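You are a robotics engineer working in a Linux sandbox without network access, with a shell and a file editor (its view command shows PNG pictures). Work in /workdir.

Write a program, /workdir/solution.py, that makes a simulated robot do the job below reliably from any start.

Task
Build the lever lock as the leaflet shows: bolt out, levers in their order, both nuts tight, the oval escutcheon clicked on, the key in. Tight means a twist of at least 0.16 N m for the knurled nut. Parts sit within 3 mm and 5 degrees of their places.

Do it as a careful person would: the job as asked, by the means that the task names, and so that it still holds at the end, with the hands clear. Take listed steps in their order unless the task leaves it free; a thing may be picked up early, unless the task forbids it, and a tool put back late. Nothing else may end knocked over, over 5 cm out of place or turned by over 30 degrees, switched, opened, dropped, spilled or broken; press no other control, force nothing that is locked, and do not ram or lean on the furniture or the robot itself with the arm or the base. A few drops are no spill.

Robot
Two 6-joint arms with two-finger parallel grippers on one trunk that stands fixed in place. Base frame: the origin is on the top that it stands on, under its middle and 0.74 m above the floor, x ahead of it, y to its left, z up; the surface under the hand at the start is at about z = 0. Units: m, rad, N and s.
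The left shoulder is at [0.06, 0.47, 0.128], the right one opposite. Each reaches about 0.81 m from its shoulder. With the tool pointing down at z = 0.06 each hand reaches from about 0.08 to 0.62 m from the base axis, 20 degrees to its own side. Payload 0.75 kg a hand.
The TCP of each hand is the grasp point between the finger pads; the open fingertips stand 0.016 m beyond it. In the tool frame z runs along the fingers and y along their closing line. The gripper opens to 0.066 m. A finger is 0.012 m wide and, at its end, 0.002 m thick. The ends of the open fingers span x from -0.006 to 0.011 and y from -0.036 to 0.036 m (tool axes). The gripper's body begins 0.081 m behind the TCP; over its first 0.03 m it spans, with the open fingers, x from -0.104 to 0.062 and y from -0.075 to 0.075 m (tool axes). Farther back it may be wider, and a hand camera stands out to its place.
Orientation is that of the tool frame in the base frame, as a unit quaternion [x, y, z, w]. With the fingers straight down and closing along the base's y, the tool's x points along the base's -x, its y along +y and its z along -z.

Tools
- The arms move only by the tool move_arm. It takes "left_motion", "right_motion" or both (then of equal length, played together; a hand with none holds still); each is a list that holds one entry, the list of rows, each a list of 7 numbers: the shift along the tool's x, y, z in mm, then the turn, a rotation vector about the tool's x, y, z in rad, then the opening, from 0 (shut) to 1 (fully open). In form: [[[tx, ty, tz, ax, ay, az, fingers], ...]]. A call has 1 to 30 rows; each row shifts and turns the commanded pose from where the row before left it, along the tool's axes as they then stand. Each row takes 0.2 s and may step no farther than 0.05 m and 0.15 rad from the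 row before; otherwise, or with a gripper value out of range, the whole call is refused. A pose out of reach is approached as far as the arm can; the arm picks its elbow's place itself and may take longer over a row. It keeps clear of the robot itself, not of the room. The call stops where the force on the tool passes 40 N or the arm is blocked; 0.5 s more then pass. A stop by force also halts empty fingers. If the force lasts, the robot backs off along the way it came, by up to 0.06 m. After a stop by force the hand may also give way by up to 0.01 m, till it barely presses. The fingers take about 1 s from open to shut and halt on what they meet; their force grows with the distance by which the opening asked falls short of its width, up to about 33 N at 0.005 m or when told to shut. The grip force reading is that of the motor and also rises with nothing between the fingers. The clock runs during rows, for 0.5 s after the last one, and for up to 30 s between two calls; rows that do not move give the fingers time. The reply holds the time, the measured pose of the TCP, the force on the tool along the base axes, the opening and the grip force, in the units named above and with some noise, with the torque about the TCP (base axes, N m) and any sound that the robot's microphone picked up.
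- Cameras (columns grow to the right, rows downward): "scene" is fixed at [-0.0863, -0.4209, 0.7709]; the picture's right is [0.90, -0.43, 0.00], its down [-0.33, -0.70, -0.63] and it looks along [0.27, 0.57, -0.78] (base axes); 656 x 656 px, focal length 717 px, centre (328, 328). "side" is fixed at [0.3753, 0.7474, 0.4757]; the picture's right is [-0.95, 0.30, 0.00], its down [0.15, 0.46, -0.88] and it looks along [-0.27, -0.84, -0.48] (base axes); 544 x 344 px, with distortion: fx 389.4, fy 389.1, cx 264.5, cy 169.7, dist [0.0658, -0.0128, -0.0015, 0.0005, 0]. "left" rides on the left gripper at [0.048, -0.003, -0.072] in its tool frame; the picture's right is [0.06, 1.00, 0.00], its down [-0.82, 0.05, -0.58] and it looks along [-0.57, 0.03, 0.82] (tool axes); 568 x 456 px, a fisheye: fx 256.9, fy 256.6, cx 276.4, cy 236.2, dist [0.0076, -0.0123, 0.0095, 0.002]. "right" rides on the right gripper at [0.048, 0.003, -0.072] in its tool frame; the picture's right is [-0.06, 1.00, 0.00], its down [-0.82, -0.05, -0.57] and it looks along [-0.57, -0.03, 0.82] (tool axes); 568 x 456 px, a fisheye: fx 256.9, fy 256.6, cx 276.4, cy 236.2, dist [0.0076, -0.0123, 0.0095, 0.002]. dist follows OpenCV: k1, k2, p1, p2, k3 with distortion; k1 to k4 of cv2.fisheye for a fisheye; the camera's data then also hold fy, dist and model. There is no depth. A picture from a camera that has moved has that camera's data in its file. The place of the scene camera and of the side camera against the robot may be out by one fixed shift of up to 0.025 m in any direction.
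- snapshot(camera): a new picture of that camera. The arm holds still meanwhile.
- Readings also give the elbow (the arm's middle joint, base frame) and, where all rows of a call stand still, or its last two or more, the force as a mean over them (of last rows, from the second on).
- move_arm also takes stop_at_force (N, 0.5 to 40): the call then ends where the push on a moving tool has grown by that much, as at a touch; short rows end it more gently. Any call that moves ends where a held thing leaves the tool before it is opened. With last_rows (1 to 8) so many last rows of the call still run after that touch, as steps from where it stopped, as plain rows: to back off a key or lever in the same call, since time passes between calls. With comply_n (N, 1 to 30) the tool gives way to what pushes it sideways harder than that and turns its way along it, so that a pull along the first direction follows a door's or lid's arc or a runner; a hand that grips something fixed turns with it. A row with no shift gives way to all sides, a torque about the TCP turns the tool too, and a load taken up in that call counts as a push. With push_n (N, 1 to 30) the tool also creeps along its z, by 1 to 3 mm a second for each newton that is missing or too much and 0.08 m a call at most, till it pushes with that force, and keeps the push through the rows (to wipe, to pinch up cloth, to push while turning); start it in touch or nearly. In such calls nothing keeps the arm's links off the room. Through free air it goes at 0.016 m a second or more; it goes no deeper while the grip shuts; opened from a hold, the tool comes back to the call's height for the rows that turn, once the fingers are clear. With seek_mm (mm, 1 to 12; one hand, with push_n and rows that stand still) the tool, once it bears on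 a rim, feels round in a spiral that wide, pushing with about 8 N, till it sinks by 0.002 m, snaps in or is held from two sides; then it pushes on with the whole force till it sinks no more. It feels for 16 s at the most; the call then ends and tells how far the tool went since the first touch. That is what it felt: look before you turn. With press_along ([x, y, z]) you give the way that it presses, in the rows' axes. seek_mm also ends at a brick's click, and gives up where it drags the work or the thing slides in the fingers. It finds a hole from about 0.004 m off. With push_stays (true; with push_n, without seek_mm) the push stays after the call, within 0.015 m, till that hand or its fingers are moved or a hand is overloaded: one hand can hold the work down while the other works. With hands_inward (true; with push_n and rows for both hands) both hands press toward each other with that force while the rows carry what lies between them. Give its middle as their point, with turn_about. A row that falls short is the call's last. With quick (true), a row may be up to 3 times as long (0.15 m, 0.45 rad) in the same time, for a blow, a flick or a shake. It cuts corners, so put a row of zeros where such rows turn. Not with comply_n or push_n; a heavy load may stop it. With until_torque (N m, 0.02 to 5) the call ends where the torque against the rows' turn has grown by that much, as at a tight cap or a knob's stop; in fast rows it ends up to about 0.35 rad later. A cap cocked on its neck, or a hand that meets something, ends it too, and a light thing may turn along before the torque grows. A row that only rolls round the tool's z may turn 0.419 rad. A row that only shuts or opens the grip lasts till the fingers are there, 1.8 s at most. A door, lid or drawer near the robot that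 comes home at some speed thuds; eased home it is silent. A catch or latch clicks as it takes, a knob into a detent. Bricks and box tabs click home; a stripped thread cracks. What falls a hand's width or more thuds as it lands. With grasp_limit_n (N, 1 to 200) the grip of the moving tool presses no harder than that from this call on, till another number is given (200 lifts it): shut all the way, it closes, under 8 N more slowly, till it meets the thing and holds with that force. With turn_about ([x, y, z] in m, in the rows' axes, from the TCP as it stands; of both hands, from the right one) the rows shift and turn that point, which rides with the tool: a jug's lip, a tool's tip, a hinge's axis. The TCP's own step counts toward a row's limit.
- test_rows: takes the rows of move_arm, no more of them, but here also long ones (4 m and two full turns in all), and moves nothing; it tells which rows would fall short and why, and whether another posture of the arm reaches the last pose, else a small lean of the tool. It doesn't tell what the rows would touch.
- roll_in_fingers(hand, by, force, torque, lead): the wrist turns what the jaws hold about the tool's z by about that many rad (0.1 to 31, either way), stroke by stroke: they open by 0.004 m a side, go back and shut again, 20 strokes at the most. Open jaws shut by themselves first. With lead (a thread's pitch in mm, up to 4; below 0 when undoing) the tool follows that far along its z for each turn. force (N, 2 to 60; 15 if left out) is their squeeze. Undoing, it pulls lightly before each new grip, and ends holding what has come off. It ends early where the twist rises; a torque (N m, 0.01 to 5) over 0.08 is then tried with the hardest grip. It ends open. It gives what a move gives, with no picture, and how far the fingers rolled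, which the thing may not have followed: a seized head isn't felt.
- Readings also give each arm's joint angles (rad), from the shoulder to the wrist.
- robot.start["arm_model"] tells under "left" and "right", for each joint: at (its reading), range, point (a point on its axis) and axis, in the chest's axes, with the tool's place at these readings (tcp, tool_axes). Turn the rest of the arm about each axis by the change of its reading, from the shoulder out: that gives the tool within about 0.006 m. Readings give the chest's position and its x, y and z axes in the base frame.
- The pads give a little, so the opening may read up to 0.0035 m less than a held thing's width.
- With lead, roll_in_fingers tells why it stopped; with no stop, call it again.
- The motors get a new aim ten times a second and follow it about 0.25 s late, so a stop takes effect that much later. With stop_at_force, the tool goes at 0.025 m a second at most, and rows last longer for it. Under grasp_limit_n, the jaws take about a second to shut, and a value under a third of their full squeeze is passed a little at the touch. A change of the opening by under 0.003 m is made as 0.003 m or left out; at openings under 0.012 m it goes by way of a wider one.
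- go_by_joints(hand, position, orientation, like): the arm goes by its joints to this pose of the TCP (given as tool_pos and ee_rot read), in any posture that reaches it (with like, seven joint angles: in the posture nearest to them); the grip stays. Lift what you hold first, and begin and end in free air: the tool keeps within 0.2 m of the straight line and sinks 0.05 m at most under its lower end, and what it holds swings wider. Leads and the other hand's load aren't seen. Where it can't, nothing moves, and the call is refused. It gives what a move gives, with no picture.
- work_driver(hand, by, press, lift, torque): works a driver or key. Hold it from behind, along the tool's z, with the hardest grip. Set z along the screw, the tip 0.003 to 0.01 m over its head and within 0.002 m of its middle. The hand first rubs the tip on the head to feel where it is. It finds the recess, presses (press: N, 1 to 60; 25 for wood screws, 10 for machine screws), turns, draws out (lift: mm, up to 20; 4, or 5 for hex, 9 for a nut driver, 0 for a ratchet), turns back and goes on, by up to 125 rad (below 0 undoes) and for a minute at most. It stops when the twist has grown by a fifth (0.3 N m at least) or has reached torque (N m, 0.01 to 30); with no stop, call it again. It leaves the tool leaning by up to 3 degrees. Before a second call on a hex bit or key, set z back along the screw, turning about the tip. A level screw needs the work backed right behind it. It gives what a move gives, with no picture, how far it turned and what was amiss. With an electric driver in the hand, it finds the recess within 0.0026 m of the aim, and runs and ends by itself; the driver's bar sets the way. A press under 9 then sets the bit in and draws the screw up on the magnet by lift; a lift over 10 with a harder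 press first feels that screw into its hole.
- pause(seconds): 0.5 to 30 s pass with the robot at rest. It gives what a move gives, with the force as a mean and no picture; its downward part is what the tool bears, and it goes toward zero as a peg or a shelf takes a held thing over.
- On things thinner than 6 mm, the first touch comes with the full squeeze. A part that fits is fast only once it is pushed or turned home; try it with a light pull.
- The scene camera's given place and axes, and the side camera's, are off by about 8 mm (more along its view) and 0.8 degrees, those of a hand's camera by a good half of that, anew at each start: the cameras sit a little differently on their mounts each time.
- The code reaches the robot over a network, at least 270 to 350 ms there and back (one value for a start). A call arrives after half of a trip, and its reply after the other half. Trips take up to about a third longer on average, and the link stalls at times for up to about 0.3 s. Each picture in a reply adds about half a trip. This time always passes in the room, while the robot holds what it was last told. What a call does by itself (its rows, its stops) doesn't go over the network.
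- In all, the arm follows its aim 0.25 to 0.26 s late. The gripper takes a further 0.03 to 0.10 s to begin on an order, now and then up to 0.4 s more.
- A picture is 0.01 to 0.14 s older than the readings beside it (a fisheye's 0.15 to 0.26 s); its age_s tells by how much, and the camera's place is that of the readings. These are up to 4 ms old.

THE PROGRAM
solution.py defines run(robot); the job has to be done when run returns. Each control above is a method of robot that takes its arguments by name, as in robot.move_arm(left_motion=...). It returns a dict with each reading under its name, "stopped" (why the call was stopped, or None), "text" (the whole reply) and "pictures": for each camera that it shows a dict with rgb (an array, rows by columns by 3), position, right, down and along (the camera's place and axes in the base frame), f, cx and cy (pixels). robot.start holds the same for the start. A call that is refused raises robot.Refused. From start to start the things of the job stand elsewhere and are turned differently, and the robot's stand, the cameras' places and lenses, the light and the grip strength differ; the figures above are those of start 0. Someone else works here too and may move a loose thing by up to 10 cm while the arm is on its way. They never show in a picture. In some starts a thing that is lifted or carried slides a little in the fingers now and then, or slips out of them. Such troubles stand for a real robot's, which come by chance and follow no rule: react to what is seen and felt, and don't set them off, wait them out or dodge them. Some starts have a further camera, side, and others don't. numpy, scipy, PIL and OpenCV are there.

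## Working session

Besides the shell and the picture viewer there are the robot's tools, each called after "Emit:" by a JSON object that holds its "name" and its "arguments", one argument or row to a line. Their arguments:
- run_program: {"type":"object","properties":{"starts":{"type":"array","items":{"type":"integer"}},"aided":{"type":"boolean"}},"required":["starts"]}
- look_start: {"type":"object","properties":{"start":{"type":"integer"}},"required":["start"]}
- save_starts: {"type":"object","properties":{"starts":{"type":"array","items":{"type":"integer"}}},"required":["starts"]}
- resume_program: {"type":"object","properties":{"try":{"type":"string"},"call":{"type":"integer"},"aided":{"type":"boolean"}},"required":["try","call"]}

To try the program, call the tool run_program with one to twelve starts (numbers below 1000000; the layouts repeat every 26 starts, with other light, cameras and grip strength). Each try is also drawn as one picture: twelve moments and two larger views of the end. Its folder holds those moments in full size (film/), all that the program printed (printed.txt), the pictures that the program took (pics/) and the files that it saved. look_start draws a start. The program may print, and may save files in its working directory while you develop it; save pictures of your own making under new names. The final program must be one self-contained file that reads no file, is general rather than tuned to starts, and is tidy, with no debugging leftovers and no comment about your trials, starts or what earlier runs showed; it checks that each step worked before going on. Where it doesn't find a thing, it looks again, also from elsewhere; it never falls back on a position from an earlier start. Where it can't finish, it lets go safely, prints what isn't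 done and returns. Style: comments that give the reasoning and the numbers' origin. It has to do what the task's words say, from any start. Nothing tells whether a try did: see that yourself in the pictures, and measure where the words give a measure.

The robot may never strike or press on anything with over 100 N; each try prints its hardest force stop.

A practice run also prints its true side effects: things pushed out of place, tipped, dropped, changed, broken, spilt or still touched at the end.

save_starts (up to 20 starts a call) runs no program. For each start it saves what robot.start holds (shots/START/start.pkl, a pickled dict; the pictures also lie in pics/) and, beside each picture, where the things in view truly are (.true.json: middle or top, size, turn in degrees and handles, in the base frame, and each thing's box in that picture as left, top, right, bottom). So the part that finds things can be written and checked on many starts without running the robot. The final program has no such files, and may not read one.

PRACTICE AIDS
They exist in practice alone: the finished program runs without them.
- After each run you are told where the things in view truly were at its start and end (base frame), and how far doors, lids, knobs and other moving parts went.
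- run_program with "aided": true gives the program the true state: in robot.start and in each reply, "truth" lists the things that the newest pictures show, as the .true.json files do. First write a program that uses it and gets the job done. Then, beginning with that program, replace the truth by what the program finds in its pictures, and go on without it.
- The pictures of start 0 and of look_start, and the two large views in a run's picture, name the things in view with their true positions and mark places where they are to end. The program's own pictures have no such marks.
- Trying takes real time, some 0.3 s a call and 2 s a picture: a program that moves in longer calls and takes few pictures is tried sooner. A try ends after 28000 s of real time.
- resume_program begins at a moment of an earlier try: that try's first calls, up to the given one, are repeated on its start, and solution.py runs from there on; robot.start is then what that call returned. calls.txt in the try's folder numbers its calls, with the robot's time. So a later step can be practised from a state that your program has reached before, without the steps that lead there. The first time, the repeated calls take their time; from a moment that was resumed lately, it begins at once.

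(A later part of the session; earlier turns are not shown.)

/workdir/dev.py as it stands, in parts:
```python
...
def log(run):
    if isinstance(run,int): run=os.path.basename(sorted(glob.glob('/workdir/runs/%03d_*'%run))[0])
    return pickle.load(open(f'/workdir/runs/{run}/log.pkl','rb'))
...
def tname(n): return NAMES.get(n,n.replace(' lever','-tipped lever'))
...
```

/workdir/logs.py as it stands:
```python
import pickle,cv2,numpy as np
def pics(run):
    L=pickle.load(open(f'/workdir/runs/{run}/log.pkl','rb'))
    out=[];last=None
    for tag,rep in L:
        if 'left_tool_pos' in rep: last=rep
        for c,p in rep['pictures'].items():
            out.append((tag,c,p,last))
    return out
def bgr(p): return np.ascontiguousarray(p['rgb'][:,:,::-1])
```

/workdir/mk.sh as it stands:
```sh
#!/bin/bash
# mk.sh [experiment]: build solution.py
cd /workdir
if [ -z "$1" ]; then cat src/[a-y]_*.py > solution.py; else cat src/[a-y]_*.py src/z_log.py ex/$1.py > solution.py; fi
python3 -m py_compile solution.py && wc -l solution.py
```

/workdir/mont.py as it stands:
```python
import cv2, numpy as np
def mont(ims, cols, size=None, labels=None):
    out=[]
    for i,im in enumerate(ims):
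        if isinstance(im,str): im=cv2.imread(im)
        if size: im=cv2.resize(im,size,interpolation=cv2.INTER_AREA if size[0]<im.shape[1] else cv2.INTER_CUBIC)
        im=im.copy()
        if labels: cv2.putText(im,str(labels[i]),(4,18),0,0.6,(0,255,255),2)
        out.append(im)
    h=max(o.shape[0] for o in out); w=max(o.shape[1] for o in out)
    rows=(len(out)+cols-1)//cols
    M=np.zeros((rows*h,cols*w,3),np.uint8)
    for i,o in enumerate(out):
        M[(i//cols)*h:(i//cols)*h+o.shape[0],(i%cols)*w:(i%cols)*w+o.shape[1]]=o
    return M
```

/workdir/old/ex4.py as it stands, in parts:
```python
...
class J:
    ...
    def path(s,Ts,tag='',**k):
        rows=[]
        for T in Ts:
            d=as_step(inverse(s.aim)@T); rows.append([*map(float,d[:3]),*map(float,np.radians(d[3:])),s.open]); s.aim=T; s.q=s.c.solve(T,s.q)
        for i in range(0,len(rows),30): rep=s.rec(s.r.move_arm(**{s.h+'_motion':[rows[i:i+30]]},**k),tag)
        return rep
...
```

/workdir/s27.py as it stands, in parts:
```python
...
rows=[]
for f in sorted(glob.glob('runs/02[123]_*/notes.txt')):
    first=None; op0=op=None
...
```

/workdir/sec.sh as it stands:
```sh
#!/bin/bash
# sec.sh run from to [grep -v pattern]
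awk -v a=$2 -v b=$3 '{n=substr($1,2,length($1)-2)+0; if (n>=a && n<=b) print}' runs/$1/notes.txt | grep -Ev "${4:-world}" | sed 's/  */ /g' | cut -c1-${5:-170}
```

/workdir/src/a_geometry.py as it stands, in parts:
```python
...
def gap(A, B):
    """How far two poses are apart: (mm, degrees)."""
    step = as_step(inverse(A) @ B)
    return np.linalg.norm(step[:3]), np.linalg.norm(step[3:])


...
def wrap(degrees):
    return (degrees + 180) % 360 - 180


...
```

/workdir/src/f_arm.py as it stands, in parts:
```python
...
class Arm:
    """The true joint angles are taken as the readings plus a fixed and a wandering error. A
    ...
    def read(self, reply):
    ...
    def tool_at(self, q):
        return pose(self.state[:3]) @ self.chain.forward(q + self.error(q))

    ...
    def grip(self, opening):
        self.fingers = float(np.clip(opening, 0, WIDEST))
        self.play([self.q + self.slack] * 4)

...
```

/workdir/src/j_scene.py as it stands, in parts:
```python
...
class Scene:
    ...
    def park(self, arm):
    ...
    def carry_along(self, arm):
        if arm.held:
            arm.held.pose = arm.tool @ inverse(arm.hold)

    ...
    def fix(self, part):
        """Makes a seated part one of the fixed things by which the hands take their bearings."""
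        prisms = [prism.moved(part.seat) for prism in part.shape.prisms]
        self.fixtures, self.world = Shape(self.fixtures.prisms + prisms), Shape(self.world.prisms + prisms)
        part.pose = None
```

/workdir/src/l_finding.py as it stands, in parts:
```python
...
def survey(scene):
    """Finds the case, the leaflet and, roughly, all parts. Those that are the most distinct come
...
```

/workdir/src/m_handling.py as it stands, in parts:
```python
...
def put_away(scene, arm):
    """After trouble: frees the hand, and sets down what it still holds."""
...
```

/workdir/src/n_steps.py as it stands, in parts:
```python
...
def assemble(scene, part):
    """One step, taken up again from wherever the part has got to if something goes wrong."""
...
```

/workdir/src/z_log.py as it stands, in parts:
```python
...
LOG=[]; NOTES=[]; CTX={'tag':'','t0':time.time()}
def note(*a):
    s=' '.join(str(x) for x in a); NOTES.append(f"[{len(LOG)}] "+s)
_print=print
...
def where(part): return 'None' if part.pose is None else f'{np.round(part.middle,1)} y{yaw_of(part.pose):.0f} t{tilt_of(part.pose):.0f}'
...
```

```bash
cd /workdir && cat > ex/drop.py <<'EOF'
def work(robot):
    rng=np.random.default_rng(int(abs(robot.start['left_tool_pos'][0])*1e4+abs(robot.start['right_tool_pos'][1])*1e7))
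    scene = Scene(robot); survey(scene); bad=[]
    todo={id(p) for p in scene.parts if rng.random()<(0.35 if 'lever' in p.name else 0.6)}
    follow0=Arm.follow
    def follow(arm,path,*a,**k):
        if arm.held and id(arm.held) in todo and len(path)>12 and not a and not k and gap(arm.tool,arm.tool_at(path[-1]))[0]>50:
            todo.discard(id(arm.held)); f=rng.uniform(0.15,0.97)
            follow0(arm,path[:max(int(f*len(path)),2)]); scene.carry_along(arm)
            note('DROP',arm.held.name,where(arm.held)); arm.grip(arm.opening+9); arm.grip(0); return False
        return follow0(arm,path,*a,**k)
    Arm.follow=follow
    global print
    print=lambda *a: (note('PRINT',*a), 'stopped on its way' in str(a) or _print(f'[{len(LOG)}]',*a))
    for part in scene.parts:
        ok=assemble(scene, part)
        if not ok:
            bad.append(part.name)
            for arm in scene.arms: put_away(scene, arm)
        if part.name=='cap':
            if not ok: break
            scene.fix(part)
    for arm in scene.arms:
        put_away(scene, arm); scene.park(arm)
    print('BAD',bad)
EOF
./mk.sh drop
```

```text
2292 solution.py
```

Emit:
{"name": "run_program", "arguments": {
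  "starts": [84,86,87,89,90,91,95,96,100,103],
  "aided": true
}}

```text
start 84: the program ran to its end; ended at 3899 s after 922 calls; force stops 0; side effects: none; picture: runs/024_start84/film.png
truly, at the start (base frame, m): lock bolt middle [0.351, -0.016, 0.023], turned -127.0 degrees; red-tipped lever middle [0.278, 0.226, 0.023], turned -90.0 degrees; white-tipped lever middle [0.131, 0.226, 0.023], turned -90.0 degrees; blue-tipped lever middle [0.204, 0.331, 0.023], turned -90.0 degrees; black-tipped lever middle [0.277, 0.331, 0.023], turned -90.0 degrees; green-tipped lever middle [0.13, 0.331, 0.023], turned -90.0 degrees; purple-tipped lever middle [0.203, 0.226, 0.023], turned -90.0 degrees; spring comb middle [0.329, 0.294, 0.022], turned 86.0 degrees; ward block middle [0.113, 0.097, 0.02], turned 100.0 degrees; lock cap middle [0.206, -0.07, 0.019], turned -90.0 degrees; six-lever key middle [0.133, -0.17, 0.054], turned -90.0 degrees; knurled nut middle [0.203, -0.238, 0.011], turned 178.0 degrees; knurled nut middle [0.231, -0.277, 0.007], turned -114.0 degrees; oval escutcheon middle [0.105, -0.055, 0.024], turned 0.0 degrees; lock leaflet middle [0.528, 0.106, 0.133], turned -88.0 degrees; lever lock case middle [0.211, 0.08, 0.03], turned -90.0 degrees
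truly, at the end (base frame, m): lock bolt middle [0.233, 0.095, 0.028], turned -90.0 degrees; red-tipped lever middle [0.278, 0.154, 0.019], turned -44.0 degrees; white-tipped lever middle [0.233, 0.069, 0.019], turned -90.0 degrees; blue-tipped lever middle [0.232, 0.069, 0.022], turned -90.0 degrees; black-tipped lever middle [0.229, 0.069, 0.024], turned -90.0 degrees; green-tipped lever middle [0.231, 0.069, 0.026], turned -88.0 degrees; purple-tipped lever middle [0.231, 0.069, 0.029], turned -89.0 degrees; spring comb middle [0.254, 0.067, 0.025], turned -90.0 degrees; ward block middle [0.182, 0.085, 0.023], turned -90.0 degrees; lock cap middle [0.211, 0.076, 0.042], turned -90.0 degrees; six-lever key middle [0.153, -0.003, 0.026], turned -92.0 degrees; knurled nut middle [0.177, 0.029, 0.044], turned -45.0 degrees; knurled nut middle [0.252, 0.126, 0.044], turned -170.0 degrees; oval escutcheon middle [0.195, 0.084, 0.05], turned -90.0 degrees; lock leaflet middle [0.548, 0.13, 0.133], turned -91.0 degrees; lever lock case middle [0.211, 0.077, 0.03], turned -90.0 degrees
[175] Trouble: the grip missed the red lever
[189] Trouble: the grip missed the red lever
[204] Trouble: the grip missed the red lever
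[217] Trouble: the grip missed the red lever
[231] Trouble: the grip missed the red lever
[246] Trouble: the grip missed the red lever
[260] Trouble: the grip missed the red lever
[678] Trouble: no way to take the key
[768] Trouble: the key is not where it was
[833] Trouble: the key is not where it was
[845] Trouble: the key is not down in its place
[857] Trouble: the key is not down in its place
[872] Trouble: the key is not where it was
budget
calls 922 secs 6001 MB 457

start 86: the program ran to its end; ended at 3094 s after 1046 calls; force stops 0; side effects: ll lever1 is still touched; picture: runs/024_start86/film.png
truly, at the start (base frame, m): lock bolt middle [0.39, 0.006, 0.025], turned 21.0 degrees; red-tipped lever middle [0.327, 0.276, 0.023], turned -90.0 degrees; white-tipped lever middle [0.18, 0.276, 0.023], turned -90.0 degrees; blue-tipped lever middle [0.254, 0.381, 0.023], turned -90.0 degrees; black-tipped lever middle [0.327, 0.381, 0.023], turned -90.0 degrees; green-tipped lever middle [0.18, 0.381, 0.023], turned -90.0 degrees; purple-tipped lever middle [0.253, 0.276, 0.023], turned -90.0 degrees; spring comb middle [0.43, 0.121, 0.01], turned -62.0 degrees; ward block middle [0.226, -0.168, 0.02], turned 166.0 degrees; lock cap middle [0.256, -0.02, 0.019], turned -90.0 degrees; six-lever key middle [0.183, -0.12, 0.054], turned -90.0 degrees; knurled nut middle [0.439, -0.121, 0.007], turned -13.0 degrees; knurled nut middle [0.283, -0.143, 0.019], turned 64.0 degrees; oval escutcheon middle [0.155, -0.005, 0.024], turned 0.0 degrees; lock leaflet middle [0.565, 0.13, 0.133], turned -90.0 degrees; lever lock case middle [0.261, 0.13, 0.03], turned -90.0 degrees
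truly, at the end (base frame, m): lock bolt middle [0.284, 0.145, 0.028], turned -91.0 degrees; red-tipped lever middle [0.294, 0.152, 0.035], turned -67.0 degrees; white-tipped lever middle [0.285, 0.12, 0.038], turned -90.0 degrees; blue-tipped lever middle [0.256, 0.379, 0.023], turned -90.0 degrees; black-tipped lever middle [0.328, 0.379, 0.023], turned -90.0 degrees; green-tipped lever middle [0.182, 0.379, 0.023], turned -90.0 degrees; purple-tipped lever middle [0.255, 0.274, 0.023], turned -90.0 degrees; spring comb middle [0.306, 0.117, 0.025], turned 89.0 degrees; ward block middle [0.234, 0.137, 0.023], turned -90.0 degrees; lock cap middle [0.258, -0.022, 0.019], turned -90.0 degrees; six-lever key middle [0.185, -0.122, 0.054], turned -90.0 degrees; knurled nut middle [0.439, -0.121, 0.007], turned -13.0 degrees; knurled nut middle [0.284, -0.145, 0.019], turned 64.0 degrees; oval escutcheon middle [0.157, -0.007, 0.024], turned 0.0 degrees; lever lock case middle [0.263, 0.128, 0.03], turned -91.0 degrees; lock kit board middle [0.257, 0.128, 0.019], turned -90.0 degrees
[49] Trouble: the grip missed the spring comb
[264] Trouble: the left hand was stopped
[277] Trouble: the grip missed the red lever
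[291] Trouble: the left hand was stopped
[305] Trouble: the grip missed the red lever
[318] Trouble: the grip missed the red lever
[386] Trouble: the red lever was not found
[439] Trouble: the red lever was not found
[553] Trouble: the white lever does not go in
[692] Trouble: the white lever does not go in
[839] Trouble: the white lever does not go in
[958] Trouble: the white lever does not go in
budget
calls 1046 secs 6004 MB 379

start 87: the program ran to its end; ended at 3443 s after 995 calls; force stops 0; side effects: none; picture: runs/024_start87/film.png
truly, at the start (base frame, m): lock bolt middle [0.355, -0.002, 0.025], turned -90.0 degrees; red-tipped lever middle [0.328, 0.276, 0.023], turned -90.0 degrees; white-tipped lever middle [0.181, 0.276, 0.023], turned -90.0 degrees; blue-tipped lever middle [0.254, 0.381, 0.023], turned -90.0 degrees; black-tipped lever middle [0.327, 0.381, 0.023], turned -90.0 degrees; green-tipped lever middle [0.18, 0.381, 0.023], turned -90.0 degrees; purple-tipped lever middle [0.253, 0.276, 0.023], turned -90.0 degrees; spring comb middle [0.379, 0.226, 0.022], turned -37.0 degrees; ward block middle [0.127, 0.295, 0.02], turned 89.0 degrees; lock cap middle [0.256, -0.02, 0.019], turned -90.0 degrees; six-lever key middle [0.183, -0.12, 0.054], turned -90.0 degrees; knurled nut middle [0.247, -0.144, 0.019], turned -118.0 degrees; knurled nut middle [0.416, -0.117, 0.007], turned -161.0 degrees; oval escutcheon middle [0.155, -0.005, 0.024], turned 0.0 degrees; lever lock case middle [0.261, 0.13, 0.03], turned -90.0 degrees; lock kit board middle [0.255, 0.13, 0.019], turned -90.0 degrees
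truly, at the end (base frame, m): lock bolt middle [0.282, 0.149, 0.028], turned -90.0 degrees; red-tipped lever middle [0.33, 0.18, 0.019], turned -90.0 degrees; white-tipped lever middle [0.283, 0.123, 0.019], turned -90.0 degrees; blue-tipped lever middle [0.281, 0.123, 0.022], turned -90.0 degrees; black-tipped lever middle [0.278, 0.123, 0.024], turned -89.0 degrees; green-tipped lever middle [0.281, 0.123, 0.026], turned -88.0 degrees; purple-tipped lever middle [0.28, 0.123, 0.029], turned -88.0 degrees; spring comb middle [0.303, 0.121, 0.025], turned -90.0 degrees; ward block middle [0.232, 0.139, 0.023], turned -90.0 degrees; lock cap middle [0.26, 0.131, 0.042], turned -90.0 degrees; six-lever key middle [0.249, 0.139, 0.057], turned -91.0 degrees; knurled nut middle [0.302, 0.18, 0.044], turned 43.0 degrees; knurled nut middle [0.227, 0.083, 0.044], turned 37.0 degrees; oval escutcheon middle [0.244, 0.139, 0.05], turned 91.0 degrees; lock leaflet middle [0.539, 0.182, 0.133], turned -83.0 degrees; lever lock case middle [0.261, 0.131, 0.03], turned -90.0 degrees
[111] Trouble: the bolt is not where it was
[269] Trouble: the red lever was not found
[315] Trouble: the red lever was not found
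[357] Trouble: the red lever was not found
[398] Trouble: the red lever was not found
[439] Trouble: the red lever was not found
[480] Trouble: the red lever was not found
[521] Trouble: the red lever was not found
[791] Trouble: the right hand was stopped
[941] Trouble: the escutcheon slipped out of the fingers
[995] BAD ['red lever']
calls 995 secs 5389 MB 407

start 89: the program ran to its end; ended at 2688 s after 788 calls; force stops 0; side effects: none; picture: runs/024_start89/film.png
truly, at the start (base frame, m): lock bolt middle [0.305, -0.053, 0.025], turned -90.0 degrees; red-tipped lever middle [0.278, 0.226, 0.023], turned -90.0 degrees; white-tipped lever middle [0.131, 0.226, 0.023], turned -90.0 degrees; blue-tipped lever middle [0.204, 0.331, 0.023], turned -90.0 degrees; black-tipped lever middle [0.277, 0.331, 0.023], turned -90.0 degrees; green-tipped lever middle [0.13, 0.331, 0.023], turned -90.0 degrees; purple-tipped lever middle [0.203, 0.226, 0.023], turned -90.0 degrees; spring comb middle [0.382, 0.078, 0.01], turned 44.0 degrees; ward block middle [0.113, 0.106, 0.02], turned 74.0 degrees; lock cap middle [0.206, -0.07, 0.019], turned -90.0 degrees; six-lever key middle [0.133, -0.17, 0.054], turned -90.0 degrees; knurled nut middle [0.201, -0.184, 0.019], turned -3.0 degrees; knurled nut middle [0.316, -0.162, 0.019], turned -146.0 degrees; oval escutcheon middle [0.105, -0.055, 0.024], turned 0.0 degrees; lock leaflet middle [0.524, 0.044, 0.133], turned -90.0 degrees; lever lock case middle [0.211, 0.08, 0.03], turned -90.0 degrees
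truly, at the end (base frame, m): lock bolt middle [0.233, 0.097, 0.028], turned -90.0 degrees; red-tipped lever middle [0.278, 0.153, 0.02], turned -63.0 degrees; blue-tipped lever middle [0.232, 0.071, 0.022], turned -90.0 degrees; black-tipped lever middle [0.229, 0.071, 0.024], turned -91.0 degrees; green-tipped lever middle [0.232, 0.071, 0.026], turned -89.0 degrees; purple-tipped lever middle [0.231, 0.072, 0.029], turned -91.0 degrees; spring comb middle [0.302, 0.026, 0.022], turned 139.0 degrees; ward block middle [0.182, 0.088, 0.023], turned -90.0 degrees; lock cap middle [0.211, 0.079, 0.042], turned -90.0 degrees; six-lever key middle [0.2, 0.088, 0.06], turned -91.0 degrees; knurled nut middle [0.176, 0.031, 0.044], turned -118.0 degrees; knurled nut middle [0.252, 0.128, 0.044], turned -179.0 degrees; oval escutcheon middle [0.194, 0.087, 0.05], turned -91.0 degrees; lever lock case middle [0.211, 0.079, 0.03], turned -90.0 degrees; lock kit board middle [0.205, 0.08, 0.019], turned -90.0 degrees
[41] Trouble: no way to take the spring comb
[44] Trouble: no way to take the spring comb
[222] Trouble: the grip missed the red lever
[236] Trouble: the grip missed the red lever
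[252] Trouble: the grip missed the red lever
[266] Trouble: the grip missed the red lever
[281] Trouble: the grip missed the red lever
[295] Trouble: the grip missed the red lever
[313] Trouble: the grip missed the red lever
[499] Trouble: the cap is not where it was
[788] BAD ['red lever']
calls 788 secs 4419 MB 351

start 90: the program ran to its end; ended at 2971 s after 814 calls; force stops 0; side effects: none; picture: runs/024_start90/film.png
truly, at the start (base frame, m): lock bolt middle [0.38, -0.044, 0.025], turned 57.0 degrees; red-tipped lever middle [0.328, 0.276, 0.023], turned -90.0 degrees; white-tipped lever middle [0.181, 0.276, 0.023], turned -90.0 degrees; blue-tipped lever middle [0.254, 0.381, 0.023], turned -90.0 degrees; black-tipped lever middle [0.327, 0.381, 0.023], turned -90.0 degrees; green-tipped lever middle [0.18, 0.381, 0.023], turned -90.0 degrees; purple-tipped lever middle [0.253, 0.276, 0.023], turned -90.0 degrees; spring comb middle [0.369, 0.177, 0.022], turned -70.0 degrees; ward block middle [0.165, -0.077, 0.02], turned -115.0 degrees; lock cap middle [0.256, -0.02, 0.019], turned -90.0 degrees; six-lever key middle [0.183, -0.12, 0.054], turned -90.0 degrees; knurled nut middle [0.378, -0.139, 0.019], turned -102.0 degrees; knurled nut middle [0.296, -0.166, 0.019], turned -29.0 degrees; oval escutcheon middle [0.155, -0.005, 0.024], turned 0.0 degrees; lever lock case middle [0.261, 0.13, 0.03], turned -90.0 degrees; lock kit board middle [0.255, 0.13, 0.019], turned -90.0 degrees
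truly, at the end (base frame, m): lock bolt middle [0.282, 0.147, 0.028], turned -90.0 degrees; red-tipped lever middle [0.28, 0.122, 0.019], turned -90.0 degrees; white-tipped lever middle [0.282, 0.122, 0.021], turned -89.0 degrees; blue-tipped lever middle [0.282, 0.122, 0.024], turned -90.0 degrees; black-tipped lever middle [0.279, 0.122, 0.026], turned -90.0 degrees; green-tipped lever middle [0.282, 0.122, 0.029], turned -89.0 degrees; purple-tipped lever middle [0.279, 0.122, 0.031], turned -87.0 degrees; spring comb middle [0.303, 0.12, 0.025], turned -90.0 degrees; ward block middle [0.232, 0.138, 0.023], turned -90.0 degrees; lock cap middle [0.261, 0.13, 0.042], turned -90.0 degrees; six-lever key middle [0.159, -0.087, 0.026], turned -86.0 degrees; knurled nut middle [0.301, 0.179, 0.044], turned 97.0 degrees; knurled nut middle [0.226, 0.082, 0.044], turned -73.0 degrees; oval escutcheon middle [0.244, 0.138, 0.05], turned 86.0 degrees; lock leaflet middle [0.555, 0.199, 0.133], turned -93.0 degrees; lever lock case middle [0.26, 0.13, 0.03], turned -90.0 degrees
[322] Trouble: the grip missed the green lever
[333] Trouble: the left hand was stopped
[482] Trouble: the nut is not where it was
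[755] Trouble: the key is not down in its place
[770] Trouble: the key is not down in its place
[781] Trouble: the key is not where it was
[788] Trouble: the key is not where it was
[795] Trouble: the key is not where it was
[800] Trouble: the key is not where it was
[811] Trouble: the key is not where it was
[814] BAD ['key']
calls 814 secs 4913 MB 441

start 91: the program ran to its end; ended at 3347 s after 1015 calls; force stops 0; side effects: ll key is still touched; picture: runs/024_start91/film.png
truly, at the start (base frame, m): lock bolt middle [0.34, -0.023, 0.025], turned -73.0 degrees; red-tipped lever middle [0.278, 0.226, 0.023], turned -90.0 degrees; white-tipped lever middle [0.131, 0.226, 0.023], turned -90.0 degrees; blue-tipped lever middle [0.204, 0.331, 0.023], turned -90.0 degrees; black-tipped lever middle [0.277, 0.331, 0.023], turned -90.0 degrees; green-tipped lever middle [0.13, 0.331, 0.023], turned -90.0 degrees; purple-tipped lever middle [0.203, 0.226, 0.023], turned -90.0 degrees; spring comb middle [0.322, 0.106, 0.022], turned 156.0 degrees; ward block middle [0.059, 0.34, 0.016], turned -42.0 degrees; lock cap middle [0.206, -0.07, 0.019], turned -90.0 degrees; six-lever key middle [0.133, -0.17, 0.054], turned -90.0 degrees; knurled nut middle [0.333, -0.151, 0.019], turned 60.0 degrees; knurled nut middle [0.231, -0.253, 0.007], turned -162.0 degrees; oval escutcheon middle [0.105, -0.055, 0.024], turned 0.0 degrees; lock leaflet middle [0.505, 0.151, 0.133], turned -96.0 degrees; lever lock case middle [0.211, 0.08, 0.03], turned -90.0 degrees
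truly, at the end (base frame, m): lock bolt middle [0.235, 0.099, 0.028], turned -90.0 degrees; red-tipped lever middle [0.232, 0.074, 0.019], turned -91.0 degrees; white-tipped lever middle [0.236, 0.074, 0.022], turned -91.0 degrees; blue-tipped lever middle [0.234, 0.074, 0.024], turned -91.0 degrees; black-tipped lever middle [0.208, 0.075, 0.022], turned -100.0 degrees; green-tipped lever middle [0.206, 0.095, 0.024], turned -92.0 degrees; purple-tipped lever middle [0.233, 0.074, 0.029], turned -91.0 degrees; spring comb middle [0.255, 0.072, 0.025], turned 90.0 degrees; lock cap middle [0.212, 0.082, 0.042], turned -90.0 degrees; six-lever key middle [0.203, 0.09, 0.099], turned -91.0 degrees; knurled nut middle [0.254, 0.131, 0.044], turned 21.0 degrees; knurled nut middle [0.179, 0.034, 0.044], turned 163.0 degrees; oval escutcheon middle [0.196, 0.09, 0.05], turned 90.0 degrees; lever lock case middle [0.213, 0.082, 0.03], turned -90.0 degrees; lock kit board middle [0.206, 0.082, 0.019], turned -90.0 degrees; lock leaflet middle [0.505, 0.151, 0.133], turned -96.0 degrees
[143] Trouble: the bolt is not down in its place
[317] Trouble: the grip missed the black lever
[350] Trouble: the left hand was stopped
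[387] Trouble: the left hand was stopped
[394] Trouble: no way to take the green lever
[397] Trouble: no way to take the green lever
[400] Trouble: no way to take the green lever
[403] Trouble: no way to take the green lever
[406] Trouble: no way to take the green lever
[409] Trouble: no way to take the green lever
[681] Trouble: the grip missed the escutcheon
[842] Trouble: the key does not go in
budget
calls 1015 secs 6010 MB 388

start 95: the program ran to its end; ended at 2267 s after 666 calls; force stops 0; side effects: none; picture: runs/024_start95/film.png
truly, at the start (base frame, m): lock bolt middle [0.422, -0.068, 0.013], turned 101.0 degrees; red-tipped lever middle [0.328, 0.276, 0.023], turned -90.0 degrees; white-tipped lever middle [0.181, 0.276, 0.023], turned -90.0 degrees; blue-tipped lever middle [0.254, 0.381, 0.023], turned -90.0 degrees; black-tipped lever middle [0.327, 0.381, 0.023], turned -90.0 degrees; green-tipped lever middle [0.18, 0.381, 0.023], turned -90.0 degrees; purple-tipped lever middle [0.253, 0.276, 0.023], turned -90.0 degrees; spring comb middle [0.428, 0.34, 0.01], turned 10.0 degrees; ward block middle [0.147, -0.154, 0.02], turned -1.0 degrees; lock cap middle [0.256, -0.02, 0.019], turned -90.0 degrees; six-lever key middle [0.183, -0.12, 0.054], turned -90.0 degrees; knurled nut middle [0.248, -0.22, 0.007], turned 18.0 degrees; knurled nut middle [0.293, -0.111, 0.019], turned -26.0 degrees; oval escutcheon middle [0.155, -0.005, 0.024], turned 0.0 degrees; lever lock case middle [0.261, 0.13, 0.03], turned -90.0 degrees; lock kit board middle [0.255, 0.13, 0.019], turned -90.0 degrees
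truly, at the end (base frame, m): lock bolt middle [0.283, 0.147, 0.028], turned -90.0 degrees; red-tipped lever middle [0.28, 0.122, 0.019], turned -91.0 degrees; white-tipped lever middle [0.283, 0.121, 0.021], turned -90.0 degrees; blue-tipped lever middle [0.281, 0.122, 0.024], turned -90.0 degrees; black-tipped lever middle [0.279, 0.121, 0.026], turned -90.0 degrees; green-tipped lever middle [0.282, 0.121, 0.029], turned -90.0 degrees; purple-tipped lever middle [0.281, 0.121, 0.031], turned -90.0 degrees; spring comb middle [0.304, 0.12, 0.025], turned 90.0 degrees; lock cap middle [0.26, 0.129, 0.042], turned -90.0 degrees; six-lever key middle [0.249, 0.137, 0.057], turned -90.0 degrees; knurled nut middle [0.301, 0.178, 0.044], turned -155.0 degrees; knurled nut middle [0.226, 0.082, 0.044], turned -79.0 degrees; oval escutcheon middle [0.244, 0.137, 0.05], turned 90.0 degrees; lever lock case middle [0.26, 0.129, 0.03], turned -90.0 degrees; lock kit board middle [0.255, 0.13, 0.019], turned -90.0 degrees; lock leaflet middle [0.563, 0.154, 0.133], turned -90.0 degrees
[666] BAD []
calls 666 secs 3868 MB 320

start 96: the program ran to its end; ended at 3243 s after 901 calls; force stops 2, the hardest at 48 N; side effects: none; picture: runs/024_start96/film.png
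truly, at the start (base frame, m): lock bolt middle [0.425, -0.064, 0.013], turned 87.0 degrees; red-tipped lever middle [0.328, 0.276, 0.023], turned -90.0 degrees; white-tipped lever middle [0.181, 0.276, 0.023], turned -90.0 degrees; blue-tipped lever middle [0.254, 0.381, 0.023], turned -90.0 degrees; black-tipped lever middle [0.327, 0.381, 0.023], turned -90.0 degrees; green-tipped lever middle [0.18, 0.381, 0.023], turned -90.0 degrees; purple-tipped lever middle [0.253, 0.276, 0.023], turned -90.0 degrees; spring comb middle [0.409, 0.251, 0.004], turned 102.0 degrees; ward block middle [0.147, 0.09, 0.02], turned -34.0 degrees; lock cap middle [0.256, -0.02, 0.019], turned -90.0 degrees; six-lever key middle [0.183, -0.12, 0.054], turned -90.0 degrees; knurled nut middle [0.243, -0.115, 0.019], turned -70.0 degrees; knurled nut middle [0.242, -0.223, 0.007], turned 52.0 degrees; oval escutcheon middle [0.155, -0.005, 0.024], turned 0.0 degrees; lever lock case middle [0.261, 0.13, 0.03], turned -90.0 degrees; lock kit board middle [0.255, 0.13, 0.019], turned -90.0 degrees
truly, at the end (base frame, m): lock bolt middle [0.282, 0.148, 0.028], turned -90.0 degrees; red-tipped lever middle [0.28, 0.123, 0.019], turned -89.0 degrees; white-tipped lever middle [0.282, 0.123, 0.021], turned -88.0 degrees; blue-tipped lever middle [0.281, 0.123, 0.024], turned -89.0 degrees; black-tipped lever middle [0.278, 0.122, 0.026], turned -89.0 degrees; green-tipped lever middle [0.281, 0.122, 0.029], turned -89.0 degrees; purple-tipped lever middle [0.279, 0.122, 0.031], turned -88.0 degrees; spring comb middle [0.303, 0.121, 0.025], turned 90.0 degrees; ward block middle [0.231, 0.138, 0.023], turned -90.0 degrees; lock cap middle [0.26, 0.13, 0.042], turned -90.0 degrees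; six-lever key middle [0.249, 0.137, 0.057], turned -90.0 degrees; knurled nut middle [0.226, 0.082, 0.044], turned -8.0 degrees; knurled nut middle [0.301, 0.179, 0.044], turned -162.0 degrees; oval escutcheon middle [0.243, 0.138, 0.05], turned -92.0 degrees; lever lock case middle [0.26, 0.13, 0.03], turned -90.0 degrees; lock kit board middle [0.255, 0.13, 0.019], turned -90.0 degrees
[395] Trouble: the grip missed the green lever
[418] Trouble: the left hand was stopped
[428] Trouble: the left hand was stopped
[901] BAD []
calls 901 secs 5306 MB 417

start 100: the program ran to its end; ended at 3036 s after 848 calls; force stops 0; side effects: none; picture: runs/024_start100/film.png
truly, at the start (base frame, m): lock bolt middle [0.324, -0.064, 0.025], turned -98.0 degrees; red-tipped lever middle [0.278, 0.226, 0.023], turned -90.0 degrees; white-tipped lever middle [0.131, 0.226, 0.023], turned -90.0 degrees; blue-tipped lever middle [0.204, 0.331, 0.023], turned -90.0 degrees; black-tipped lever middle [0.277, 0.331, 0.023], turned -90.0 degrees; green-tipped lever middle [0.13, 0.331, 0.023], turned -90.0 degrees; purple-tipped lever middle [0.203, 0.226, 0.023], turned -90.0 degrees; spring comb middle [0.385, -0.04, 0.01], turned -85.0 degrees; ward block middle [0.063, -0.239, 0.014], turned 79.0 degrees; lock cap middle [0.206, -0.07, 0.019], turned -90.0 degrees; six-lever key middle [0.133, -0.17, 0.054], turned -90.0 degrees; knurled nut middle [0.206, -0.237, 0.007], turned 25.0 degrees; knurled nut middle [0.384, -0.148, 0.007], turned -141.0 degrees; oval escutcheon middle [0.105, -0.055, 0.024], turned 0.0 degrees; lock leaflet middle [0.517, 0.054, 0.133], turned -89.0 degrees; lever lock case middle [0.211, 0.08, 0.03], turned -90.0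 degrees
truly, at the end (base frame, m): lock bolt middle [0.232, 0.097, 0.028], turned -90.0 degrees; red-tipped lever middle [0.23, 0.072, 0.019], turned -90.0 degrees; white-tipped lever middle [0.208, 0.091, 0.021], turned -84.0 degrees; blue-tipped lever middle [0.232, 0.072, 0.023], turned -90.0 degrees; black-tipped lever middle [0.229, 0.072, 0.025], turned -91.0 degrees; green-tipped lever middle [0.233, 0.071, 0.027], turned -91.0 degrees; purple-tipped lever middle [0.231, 0.072, 0.03], turned -91.0 degrees; spring comb middle [0.232, -0.008, 0.034], turned -93.0 degrees; ward block middle [0.182, 0.088, 0.023], turned -90.0 degrees; lock cap middle [0.21, 0.079, 0.042], turned -90.0 degrees; six-lever key middle [0.199, 0.087, 0.064], turned -90.0 degrees; knurled nut middle [0.176, 0.032, 0.044], turned 4.0 degrees; knurled nut middle [0.251, 0.129, 0.044], turned -59.0 degrees; oval escutcheon middle [0.194, 0.087, 0.05], turned 91.0 degrees; lever lock case middle [0.21, 0.08, 0.03], turned -90.0 degrees; lock kit board middle [0.205, 0.08, 0.019], turned -90.0 degrees
[56] Trouble: no way to take the spring comb
[59] Trouble: no way to take the spring comb
[63] Trouble: no way to take the spring comb
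[117] Trouble: the spring comb is not where it was
[149] Trouble: the grip missed the spring comb
[164] Trouble: the grip missed the spring comb
[226] Trouble: no way to take the spring comb
[363] Trouble: no way to take the white lever
[366] Trouble: no way to take the white lever
[369] Trouble: no way to take the white lever
[372] Trouble: no way to take the white lever
[375] Trouble: no way to take the white lever
[378] Trouble: no way to take the white lever
[381] Trouble: no way to take the white lever
[842] Trouble: the key is not down in its place
[848] BAD ['spring comb', 'white lever']
calls 848 secs 4997 MB 344

start 103: the program ran to its end; ended at 3454 s after 956 calls; force stops 7, the hardest at 53 N; side effects: none; picture: runs/024_start103/film.png
truly, at the start (base frame, m): lock bolt middle [0.355, -0.003, 0.025], turned -90.0 degrees; red-tipped lever middle [0.328, 0.276, 0.023], turned -90.0 degrees; white-tipped lever middle [0.181, 0.276, 0.023], turned -90.0 degrees; blue-tipped lever middle [0.254, 0.381, 0.023], turned -90.0 degrees; black-tipped lever middle [0.327, 0.381, 0.023], turned -90.0 degrees; green-tipped lever middle [0.18, 0.381, 0.023], turned -90.0 degrees; purple-tipped lever middle [0.253, 0.276, 0.023], turned -90.0 degrees; spring comb middle [0.411, -0.039, 0.01], turned 93.0 degrees; ward block middle [0.112, 0.249, 0.017], turned 58.0 degrees; lock cap middle [0.256, -0.02, 0.019], turned -90.0 degrees; six-lever key middle [0.183, -0.12, 0.054], turned -90.0 degrees; knurled nut middle [0.241, -0.184, 0.007], turned 140.0 degrees; knurled nut middle [0.312, -0.111, 0.019], turned -179.0 degrees; oval escutcheon middle [0.155, -0.005, 0.024], turned 0.0 degrees; lock leaflet middle [0.556, 0.058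, 0.133], turned -87.0 degrees; lever lock case middle [0.261, 0.13, 0.03], turned -90.0 degrees
truly, at the end (base frame, m): lock bolt middle [0.283, 0.147, 0.028], turned -90.0 degrees; red-tipped lever middle [0.28, 0.122, 0.019], turned -90.0 degrees; white-tipped lever middle [0.283, 0.122, 0.022], turned -89.0 degrees; blue-tipped lever middle [0.28, 0.378, 0.013], turned -97.0 degrees; black-tipped lever middle [0.266, 0.116, 0.027], turned -58.0 degrees; green-tipped lever middle [0.18, 0.381, 0.023], turned -90.0 degrees; purple-tipped lever middle [0.253, 0.276, 0.023], turned -90.0 degrees; spring comb middle [0.304, 0.12, 0.025], turned -90.0 degrees; ward block middle [0.231, 0.138, 0.023], turned -90.0 degrees; lock cap middle [0.26, 0.13, 0.042], turned -90.0 degrees; six-lever key middle [0.258, 0.044, 0.015], turned -60.0 degrees; knurled nut middle [0.302, 0.179, 0.044], turned -121.0 degrees; knurled nut middle [0.227, 0.082, 0.044], turned 147.0 degrees; oval escutcheon middle [0.196, 0.003, 0.014], turned -117.0 degrees; lever lock case middle [0.261, 0.13, 0.03], turned -90.0 degrees; lock kit board middle [0.255, 0.13, 0.019], turned -90.0 degrees
[263] Trouble: the left hand was stopped
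[272] Trouble: the left hand was stopped
[283] Trouble: the left hand was stopped
[292] Trouble: the left hand was stopped
[301] Trouble: the left hand was stopped
[312] Trouble: the left hand was stopped
[321] Trouble: the left hand was stopped
[358] Trouble: the left hand was stopped
[362] Trouble: no way to take the black lever
[365] Trouble: no way to take the black lever
[368] Trouble: no way to take the black lever
[371] Trouble: no way to take the black lever
[374] Trouble: no way to take the black lever
[377] Trouble: no way to take the black lever
[381] Trouble: no way to take the green lever
[384] Trouble: no way to take the green lever
[387] Trouble: no way to take the green lever
[390] Trouble: no way to take the green lever
[393] Trouble: no way to take the green lever
[396] Trouble: no way to take the green lever
[399] Trouble: no way to take the green lever
[402] Trouble: no way to take the green lever
[405] Trouble: no way to take the purple lever
[408] Trouble: no way to take the purple lever
[411] Trouble: no way to take the purple lever
[414] Trouble: no way to take the purple lever
[417] Trouble: no way to take the purple lever
[420] Trouble: no way to take the purple lever
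[423] Trouble: no way to take the purple lever
[426] Trouble: no way to take the purple lever
[651] Trouble: the grip missed the escutcheon
[673] Trouble: no way to take the escutcheon
[680] Trouble: the escutcheon is not where it was
[688] Trouble: the escutcheon is not where it was
[722] Trouble: no way to take the escutcheon
[725] Trouble: no way to take the escutcheon
[728] Trouble: no way to take the escutcheon
[836] Trouble: the key does not go in
[904] Trouble: the grip missed the key
[922] Trouble: the grip missed the key
[941] Trouble: the grip missed the key
budget
calls 956 secs 6000 MB 394
```

```bash
cd /workdir && cat > s30.py <<'EOF'
# list drops: where it came to lie (truth), calls used, troubles
from dev import *
import re
for d in sorted(glob.glob('runs/%s_*'%sys.argv[1])):
    run=os.path.basename(d); L=log(run); N=open(d+'/notes.txt').read().split('\n')
    marks=[(int(re.match(r'\[(\d+)',l)[1]),l) for l in N if '=====' in l]+[(len(L),'')]
    C=None
    for l in N:
        m=re.match(r'\[(\d+)\] DROP (.*?) \[(.*?)\]',l)
        if not m: continue
        n=int(m[1]); end=min(k for k,_ in marks if k>n); at=np.array(m[3].split(),float); t=None
        for e in L[:end]:
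            for x in e['rep'].get('truth') or []:
                if x['name']=='lever lock case' and (C is None or e is L[min(n,len(L)-1)]): C=np.r_[np.array(x['centre'][:2])*1000,12]
        for e in L[n+2:end]:
            T=[x for x in e['rep'].get('truth') or [] if x['name']==tname(m[2])]
            if T: t=min(T,key=lambda x:np.linalg.norm(np.array(x['centre'])*1000-C-at)); break
        tr=sum('PRINT Trouble' in x and n<int(x[1:x.index(']')])<=end for x in N if x.startswith('['))
        print(run[9:],n,m[2],at.round().astype(int),'->',None if t is None else (np.array(t['centre'])*1000-C).round().astype(int),t and f"y{wrap(t['yaw']+90):.0f} t{t['tilt']}",'calls',end-n,'!'*(tr-1))
EOF
python3 s30.py 024 | sed 's/  */ /g'
```

```text
100 36 spring comb [ 19 -64 61] -> [ 27 -73 23] y-17 t56 calls 191 !!!!!!!
100 289 bolt [ 45 -25 85] -> [ 51 -26 36] y5 t0 calls 29 
100 357 white lever [ 3 12 41] -> [-3 11 9] y7 t8 calls 25 !!!!!!!
100 509 cap [ 0 -68 72] -> [ 2 -66 48] y0 t14 calls 35 
100 581 nut [ 86 -166 65] -> [ 86 -166 7] y-23 t0 calls 71 
100 664 nut [ 6 -257 42] -> [ -7 -252 11] y154 t90 calls 81 
100 755 escutcheon [-28 -22 54] -> [-27 -21 40] y164 t3 calls 47 
103 88 ward block [-150 112 45] -> [-152 125 4] y153 t24 calls 34 
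103 162 red lever [ 65 123 52] -> [ 65 123 11] y-2 t0 calls 41 
103 239 blue lever [ 25 194 61] -> [ 19 248 1] y-7 t0 calls 84 !!!!!!!
103 332 black lever [59 62 53] -> [66 63 8] y1 t24 calls 46 !!!!!!!
103 437 cap [ 0 -54 53] -> [ 0 -88 27] y13 t20 calls 29 
103 546 nut [ 38 -189 43] -> [ 45 -203 11] y-69 t90 calls 78 
103 636 escutcheon [ -92 -123 51] -> [ -89 -123 8] y79 t22 calls 93 !!!!!!!
84 32 spring comb [113 134 44] -> [113 134 10] y178 t0 calls 29 
84 75 ward block [-32 8 46] -> [-32 7 25] y-4 t0 calls 28 
84 117 bolt [132 -97 40] -> [137 -98 11] y-16 t23 calls 32 
84 160 red lever [56 76 53] -> [66 76 8] y14 t24 calls 102 !!!!!!!
84 575 escutcheon [-30 -28 56] -> [-29 -29 36] y161 t32 calls 40 
84 624 key [-11 -80 105] -> [-58 -80 14] y-2 t90 calls 298 !!!!!!
86 36 spring comb [134 -13 49] -> [149 -19 -8] y-7 t90 calls 90 !
86 143 ward block [ -18 -288 47] -> [ -16 -287 8] y-17 t1 calls 61 
86 244 red lever [36 26 51] -> [33 22 26] y-6 t39 calls 196 !!!!!!!
86 449 white lever [-42 91 43] -> [-41 92 13] y0 t20 calls 597 !!!!
87 71 ward block [ 88 -18 36] -> [ 88 -17 8] y-150 t0 calls 35 
87 140 bolt [ 54 -56 63] -> [ 82 -56 13] y4 t90 calls 62 
87 211 red lever [46 52 50] -> [60 50 13] y-1 t50 calls 311 !!!!!!!
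87 532 white lever [-13 50 48] -> [-13 50 23] y0 t6 calls 33 
87 612 black lever [ 76 159 54] -> [ 77 157 11] y-1 t0 calls 41 
87 715 cap [ -3 -115 57] -> [ -3 -115 19] y0 t12 calls 35 
87 764 nut [ -6 -226 46] -> [ -6 -226 7] y9 t0 calls 74 !
87 914 escutcheon [-67 -94 53] -> [-67 -94 2] y120 t0 calls 48 !
89 33 spring comb [53 -9 48] -> [ 91 -55 10] y-132 t180 calls 15 !!
89 62 ward block [-36 8 45] -> [-9 7 14] y1 t90 calls 107 
89 208 red lever [51 67 54] -> [67 76 7] y18 t24 calls 107 !!!!!!!
89 326 white lever [-43 78 44] -> [-43 78 16] y0 t27 calls 39 
89 426 green lever [ 1 39 52] -> [-1 37 20] y-6 t12 calls 29 
89 492 cap [ -2 -106 52] -> [ -2 -108 25] y-1 t17 calls 74 !
89 581 nut [ 48 -157 41] -> [ 47 -156 7] y11 t0 calls 51 
89 649 nut [ -2 -164 44] -> [ -1 -164 7] y72 t0 calls 51 
89 712 escutcheon [-31 -34 59] -> [-31 -31 37] y22 t34 calls 46 
90 32 spring comb [107 46 34] -> [108 46 10] y11 t0 calls 29 
90 77 ward block [ -35 -158 40] -> [ -35 -157 22] y-66 t1 calls 27 
90 121 bolt [ -18 -113 71] -> [ 7 -104 27] y-141 t12 calls 58 
90 305 green lever [-4 74 54] -> [-6 86 15] y11 t23 calls 61 !!
90 377 purple lever [19 26 55] -> [19 27 28] y0 t11 calls 26 
90 415 cap [ 1 -75 56] -> [ -1 -85 30] y0 t22 calls 37 
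90 565 nut [ 34 -216 44] -> [ 35 -216 7] y68 t0 calls 71 
90 684 key [ -52 -216 91] -> [-101 -217 14] y4 t90 calls 130 !!!!!!!
91 303 black lever [ 78 167 57] -> [ 87 166 8] y-1 t25 calls 58 !!!
91 370 green lever [14 10 46] -> [10 9 21] y5 t36 calls 40 !!!!!!!
91 421 purple lever [22 0 52] -> [21 1 30] y-1 t5 calls 27 
91 665 escutcheon [ -90 -120 65] -> [ -87 -119 7] y101 t21 calls 64 !
95 68 ward block [ -94 -218 111] -> [ -80 -216 8] y115 t180 calls 57 
95 143 bolt [ 119 -122 52] -> [ 120 -124 13] y144 t0 calls 43 
95 294 black lever [ 76 166 54] -> [ 76 166 11] y-2 t0 calls 32 
95 458 nut [ 10 -219 46] -> [ 10 -218 7] y-8 t0 calls 67 
96 380 green lever [-65 214 39] -> [-61 215 1] y-8 t0 calls 113 !!!!
96 532 cap [ -2 -71 55] -> [ -3 -86 29] y3 t21 calls 31 
96 642 nut [ -13 -222 43] -> [ -11 -221 7] y12 t0 calls 75 
96 727 escutcheon [-64 -87 66] -> [-63 -90 7] y55 t13 calls 42 
96 782 key [ -7 -40 102] -> [-64 -22 21] y-48 t118 calls 119 
```

```bash
cd /workdir && ./sec.sh 024_start84 160 192 'world' 150
```

```text
[160] move 77.2 miss [-0.03 2.66 -1.29] 0.62deg F [-0.3, 1.3, -0.7] open 31.9
[160] DROP red lever [55.6 75.9 52.8] y-1 t0
[161] grip 40.9 -> 40.9 0.1
[162] grip 0 -> 0.0 20.5
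[162] PRINT Trouble: the left hand was stopped on its way
[162] -- put_away
[163] grip 4.0 -> 4.0 0.0
[164] move 6.0 miss [ 0.14 -0.35 1.29] 0.34deg F [-0.9, 1.0, -1.1] open 4.0
[164] -- put_away
[164] -- find
[165] move 26.7 miss [-0.85 -1.09 -1.11] 0.39deg F [0.2, -0.1, 0.2] open 65.9
[166] examine red lever at [59. 62. 12.] 1 [(0.75, 23), (0.74, 23), (0.74, 23), (0.74, 23)] | err [0.2 0.3 0. ] yaw -0.3 tilt 23.4/24
[166] inspect red lever True [66.2 76.3 8. ] y14 t23
[166] take left 5.0 lean 23 [ -2.5 31.13 17.35 -127.28 127.28 0. ] 43.0 [ 90. -163. 0. 0. 0. 0.] 8.1s
[166] -- pick
[167] move 35.4 miss [-0.12 0.14 0.12] 0.35deg F [0.4, 0.0, -0.4] open 42.8
[168] track red lever 0.90 n192 d [ 0.41 -0.08 0.59 -0.24 0.33 0.19] | err [0.7 0.3 0.3] yaw -0.1 tilt 23.8/24
[168] rating 0.94
[169] move 36.6 miss [1.12 0.21 1.48] 0.30deg F [-0.3, 0.5, 0.3] open 42.8
[170] track red lever 0.85 n188 d [-0.01 -0.07 0.02 -0.02 -0.04 -0.03] | err [0.7 0.3 0.3] yaw -0.1 tilt 23.7/24
[171] move 15.0 miss [2. 0.39 2.07] 0.16deg F [-0.5, 1.8, 4.3] open 42.5
[172] move 2.9 miss [2.09 0.28 1.96] 0.32deg F [-0.7, 1.8, 8.1] open 42.3
[173] move 2.9 miss [1.95 0.27 1.84] 0.50deg F [-0.7, 3.0, 8.0] open 42.3
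[174] move 2.7 miss [1.88 0.28 2.04] 0.44deg F [-0.8, 2.3, 4.6] open 42.7
[175] grip 0 -> 0.0 25.5
[175] PRINT Trouble: the grip missed the red lever
[175] -- put_away
[176] grip 4.0 -> 4.0 0.1
[177] move 50.5 miss [-1.96 1.25 -2.81] 0.80deg F [0.7, -0.3, -2.0] open 4.0
[177] -- put_away
[177] -- find
[178] move 24.0 miss [-0.29 -1.09 0.23] 0.48deg F [1.0, -0.5, -0.6] open 65.7
[179] examine red lever at [73. 63. 8.] 1 [(0.8, 23), (0.8, 23), (0.8, 22), (0.8, 22)] | err [-0.4 0.4 0.7] yaw 0.1 tilt 23.1/24
[179] inspect red lever True [66.6 76.4 7.7] y15 t23
[179] take left 5.1 lean 23 [ -2.5 24.84 17.42 127.28 127.28 0. ] 43.0 [ 90. -33. 0. 0. 0. 0.] 6.3s
[179] -- pick
[181] move 24.9 miss [-0.08 0.75 -1.51] 0.61deg F [-0.9, 0.6, -0.2] open 42.7
[182] track red lever 0.93 n193 d [ 0.31 0.67 0.77 -0.14 0.11 0.15] | err [-0.1 1.2 1.3] yaw 0.3 tilt 23.2/24
[182] rating 1.00
[183] move 35.0 miss [ 0.06 -0.73 -0.34] 0.36deg F [-0.1, -0.2, 0.3] open 42.7
[184] track red lever 0.92 n188 d [ 0.08 0.03 -0.17 0.08 -0.02 0.02] | err [-0.1 1.2 1.1] yaw 0.3 tilt 23.2/24
[185] move 13.1 miss [0.07 0.44 2.23] 0.19deg F [-0.9, 0.2, 2.2] open 42.5
[186] move 2.3 miss [0.26 0.23 2.22] 0.26deg F [-2.0, 1.4, 1.6] open 42.5
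[187] move 2.2 miss [0.36 0.03 2.12] 0.25deg F [-1.4, 2.8, 3.3] open 42.5
[188] move 2.2 miss [0.36 0.03 2.12] 0.25deg F [-1.5, 0.5, 4.8] open 42.3
[189] grip 0 -> 0.0 22.7
[189] PRINT Trouble: the grip missed the red lever
[189] -- put_away
[190] grip 4.0 -> 4.0 0.1
[191] move 49.3 miss [ 0.17 0.5 -2.43] 0.51deg F [0.8, -1.2, -0.1] open 4.0
[191] -- put_away
[191] -- find
[192] move 29.7 miss [-2.59 -0.05 0.72] 0.48deg F [0.5, -0.4, -0.6] open 65.7
```

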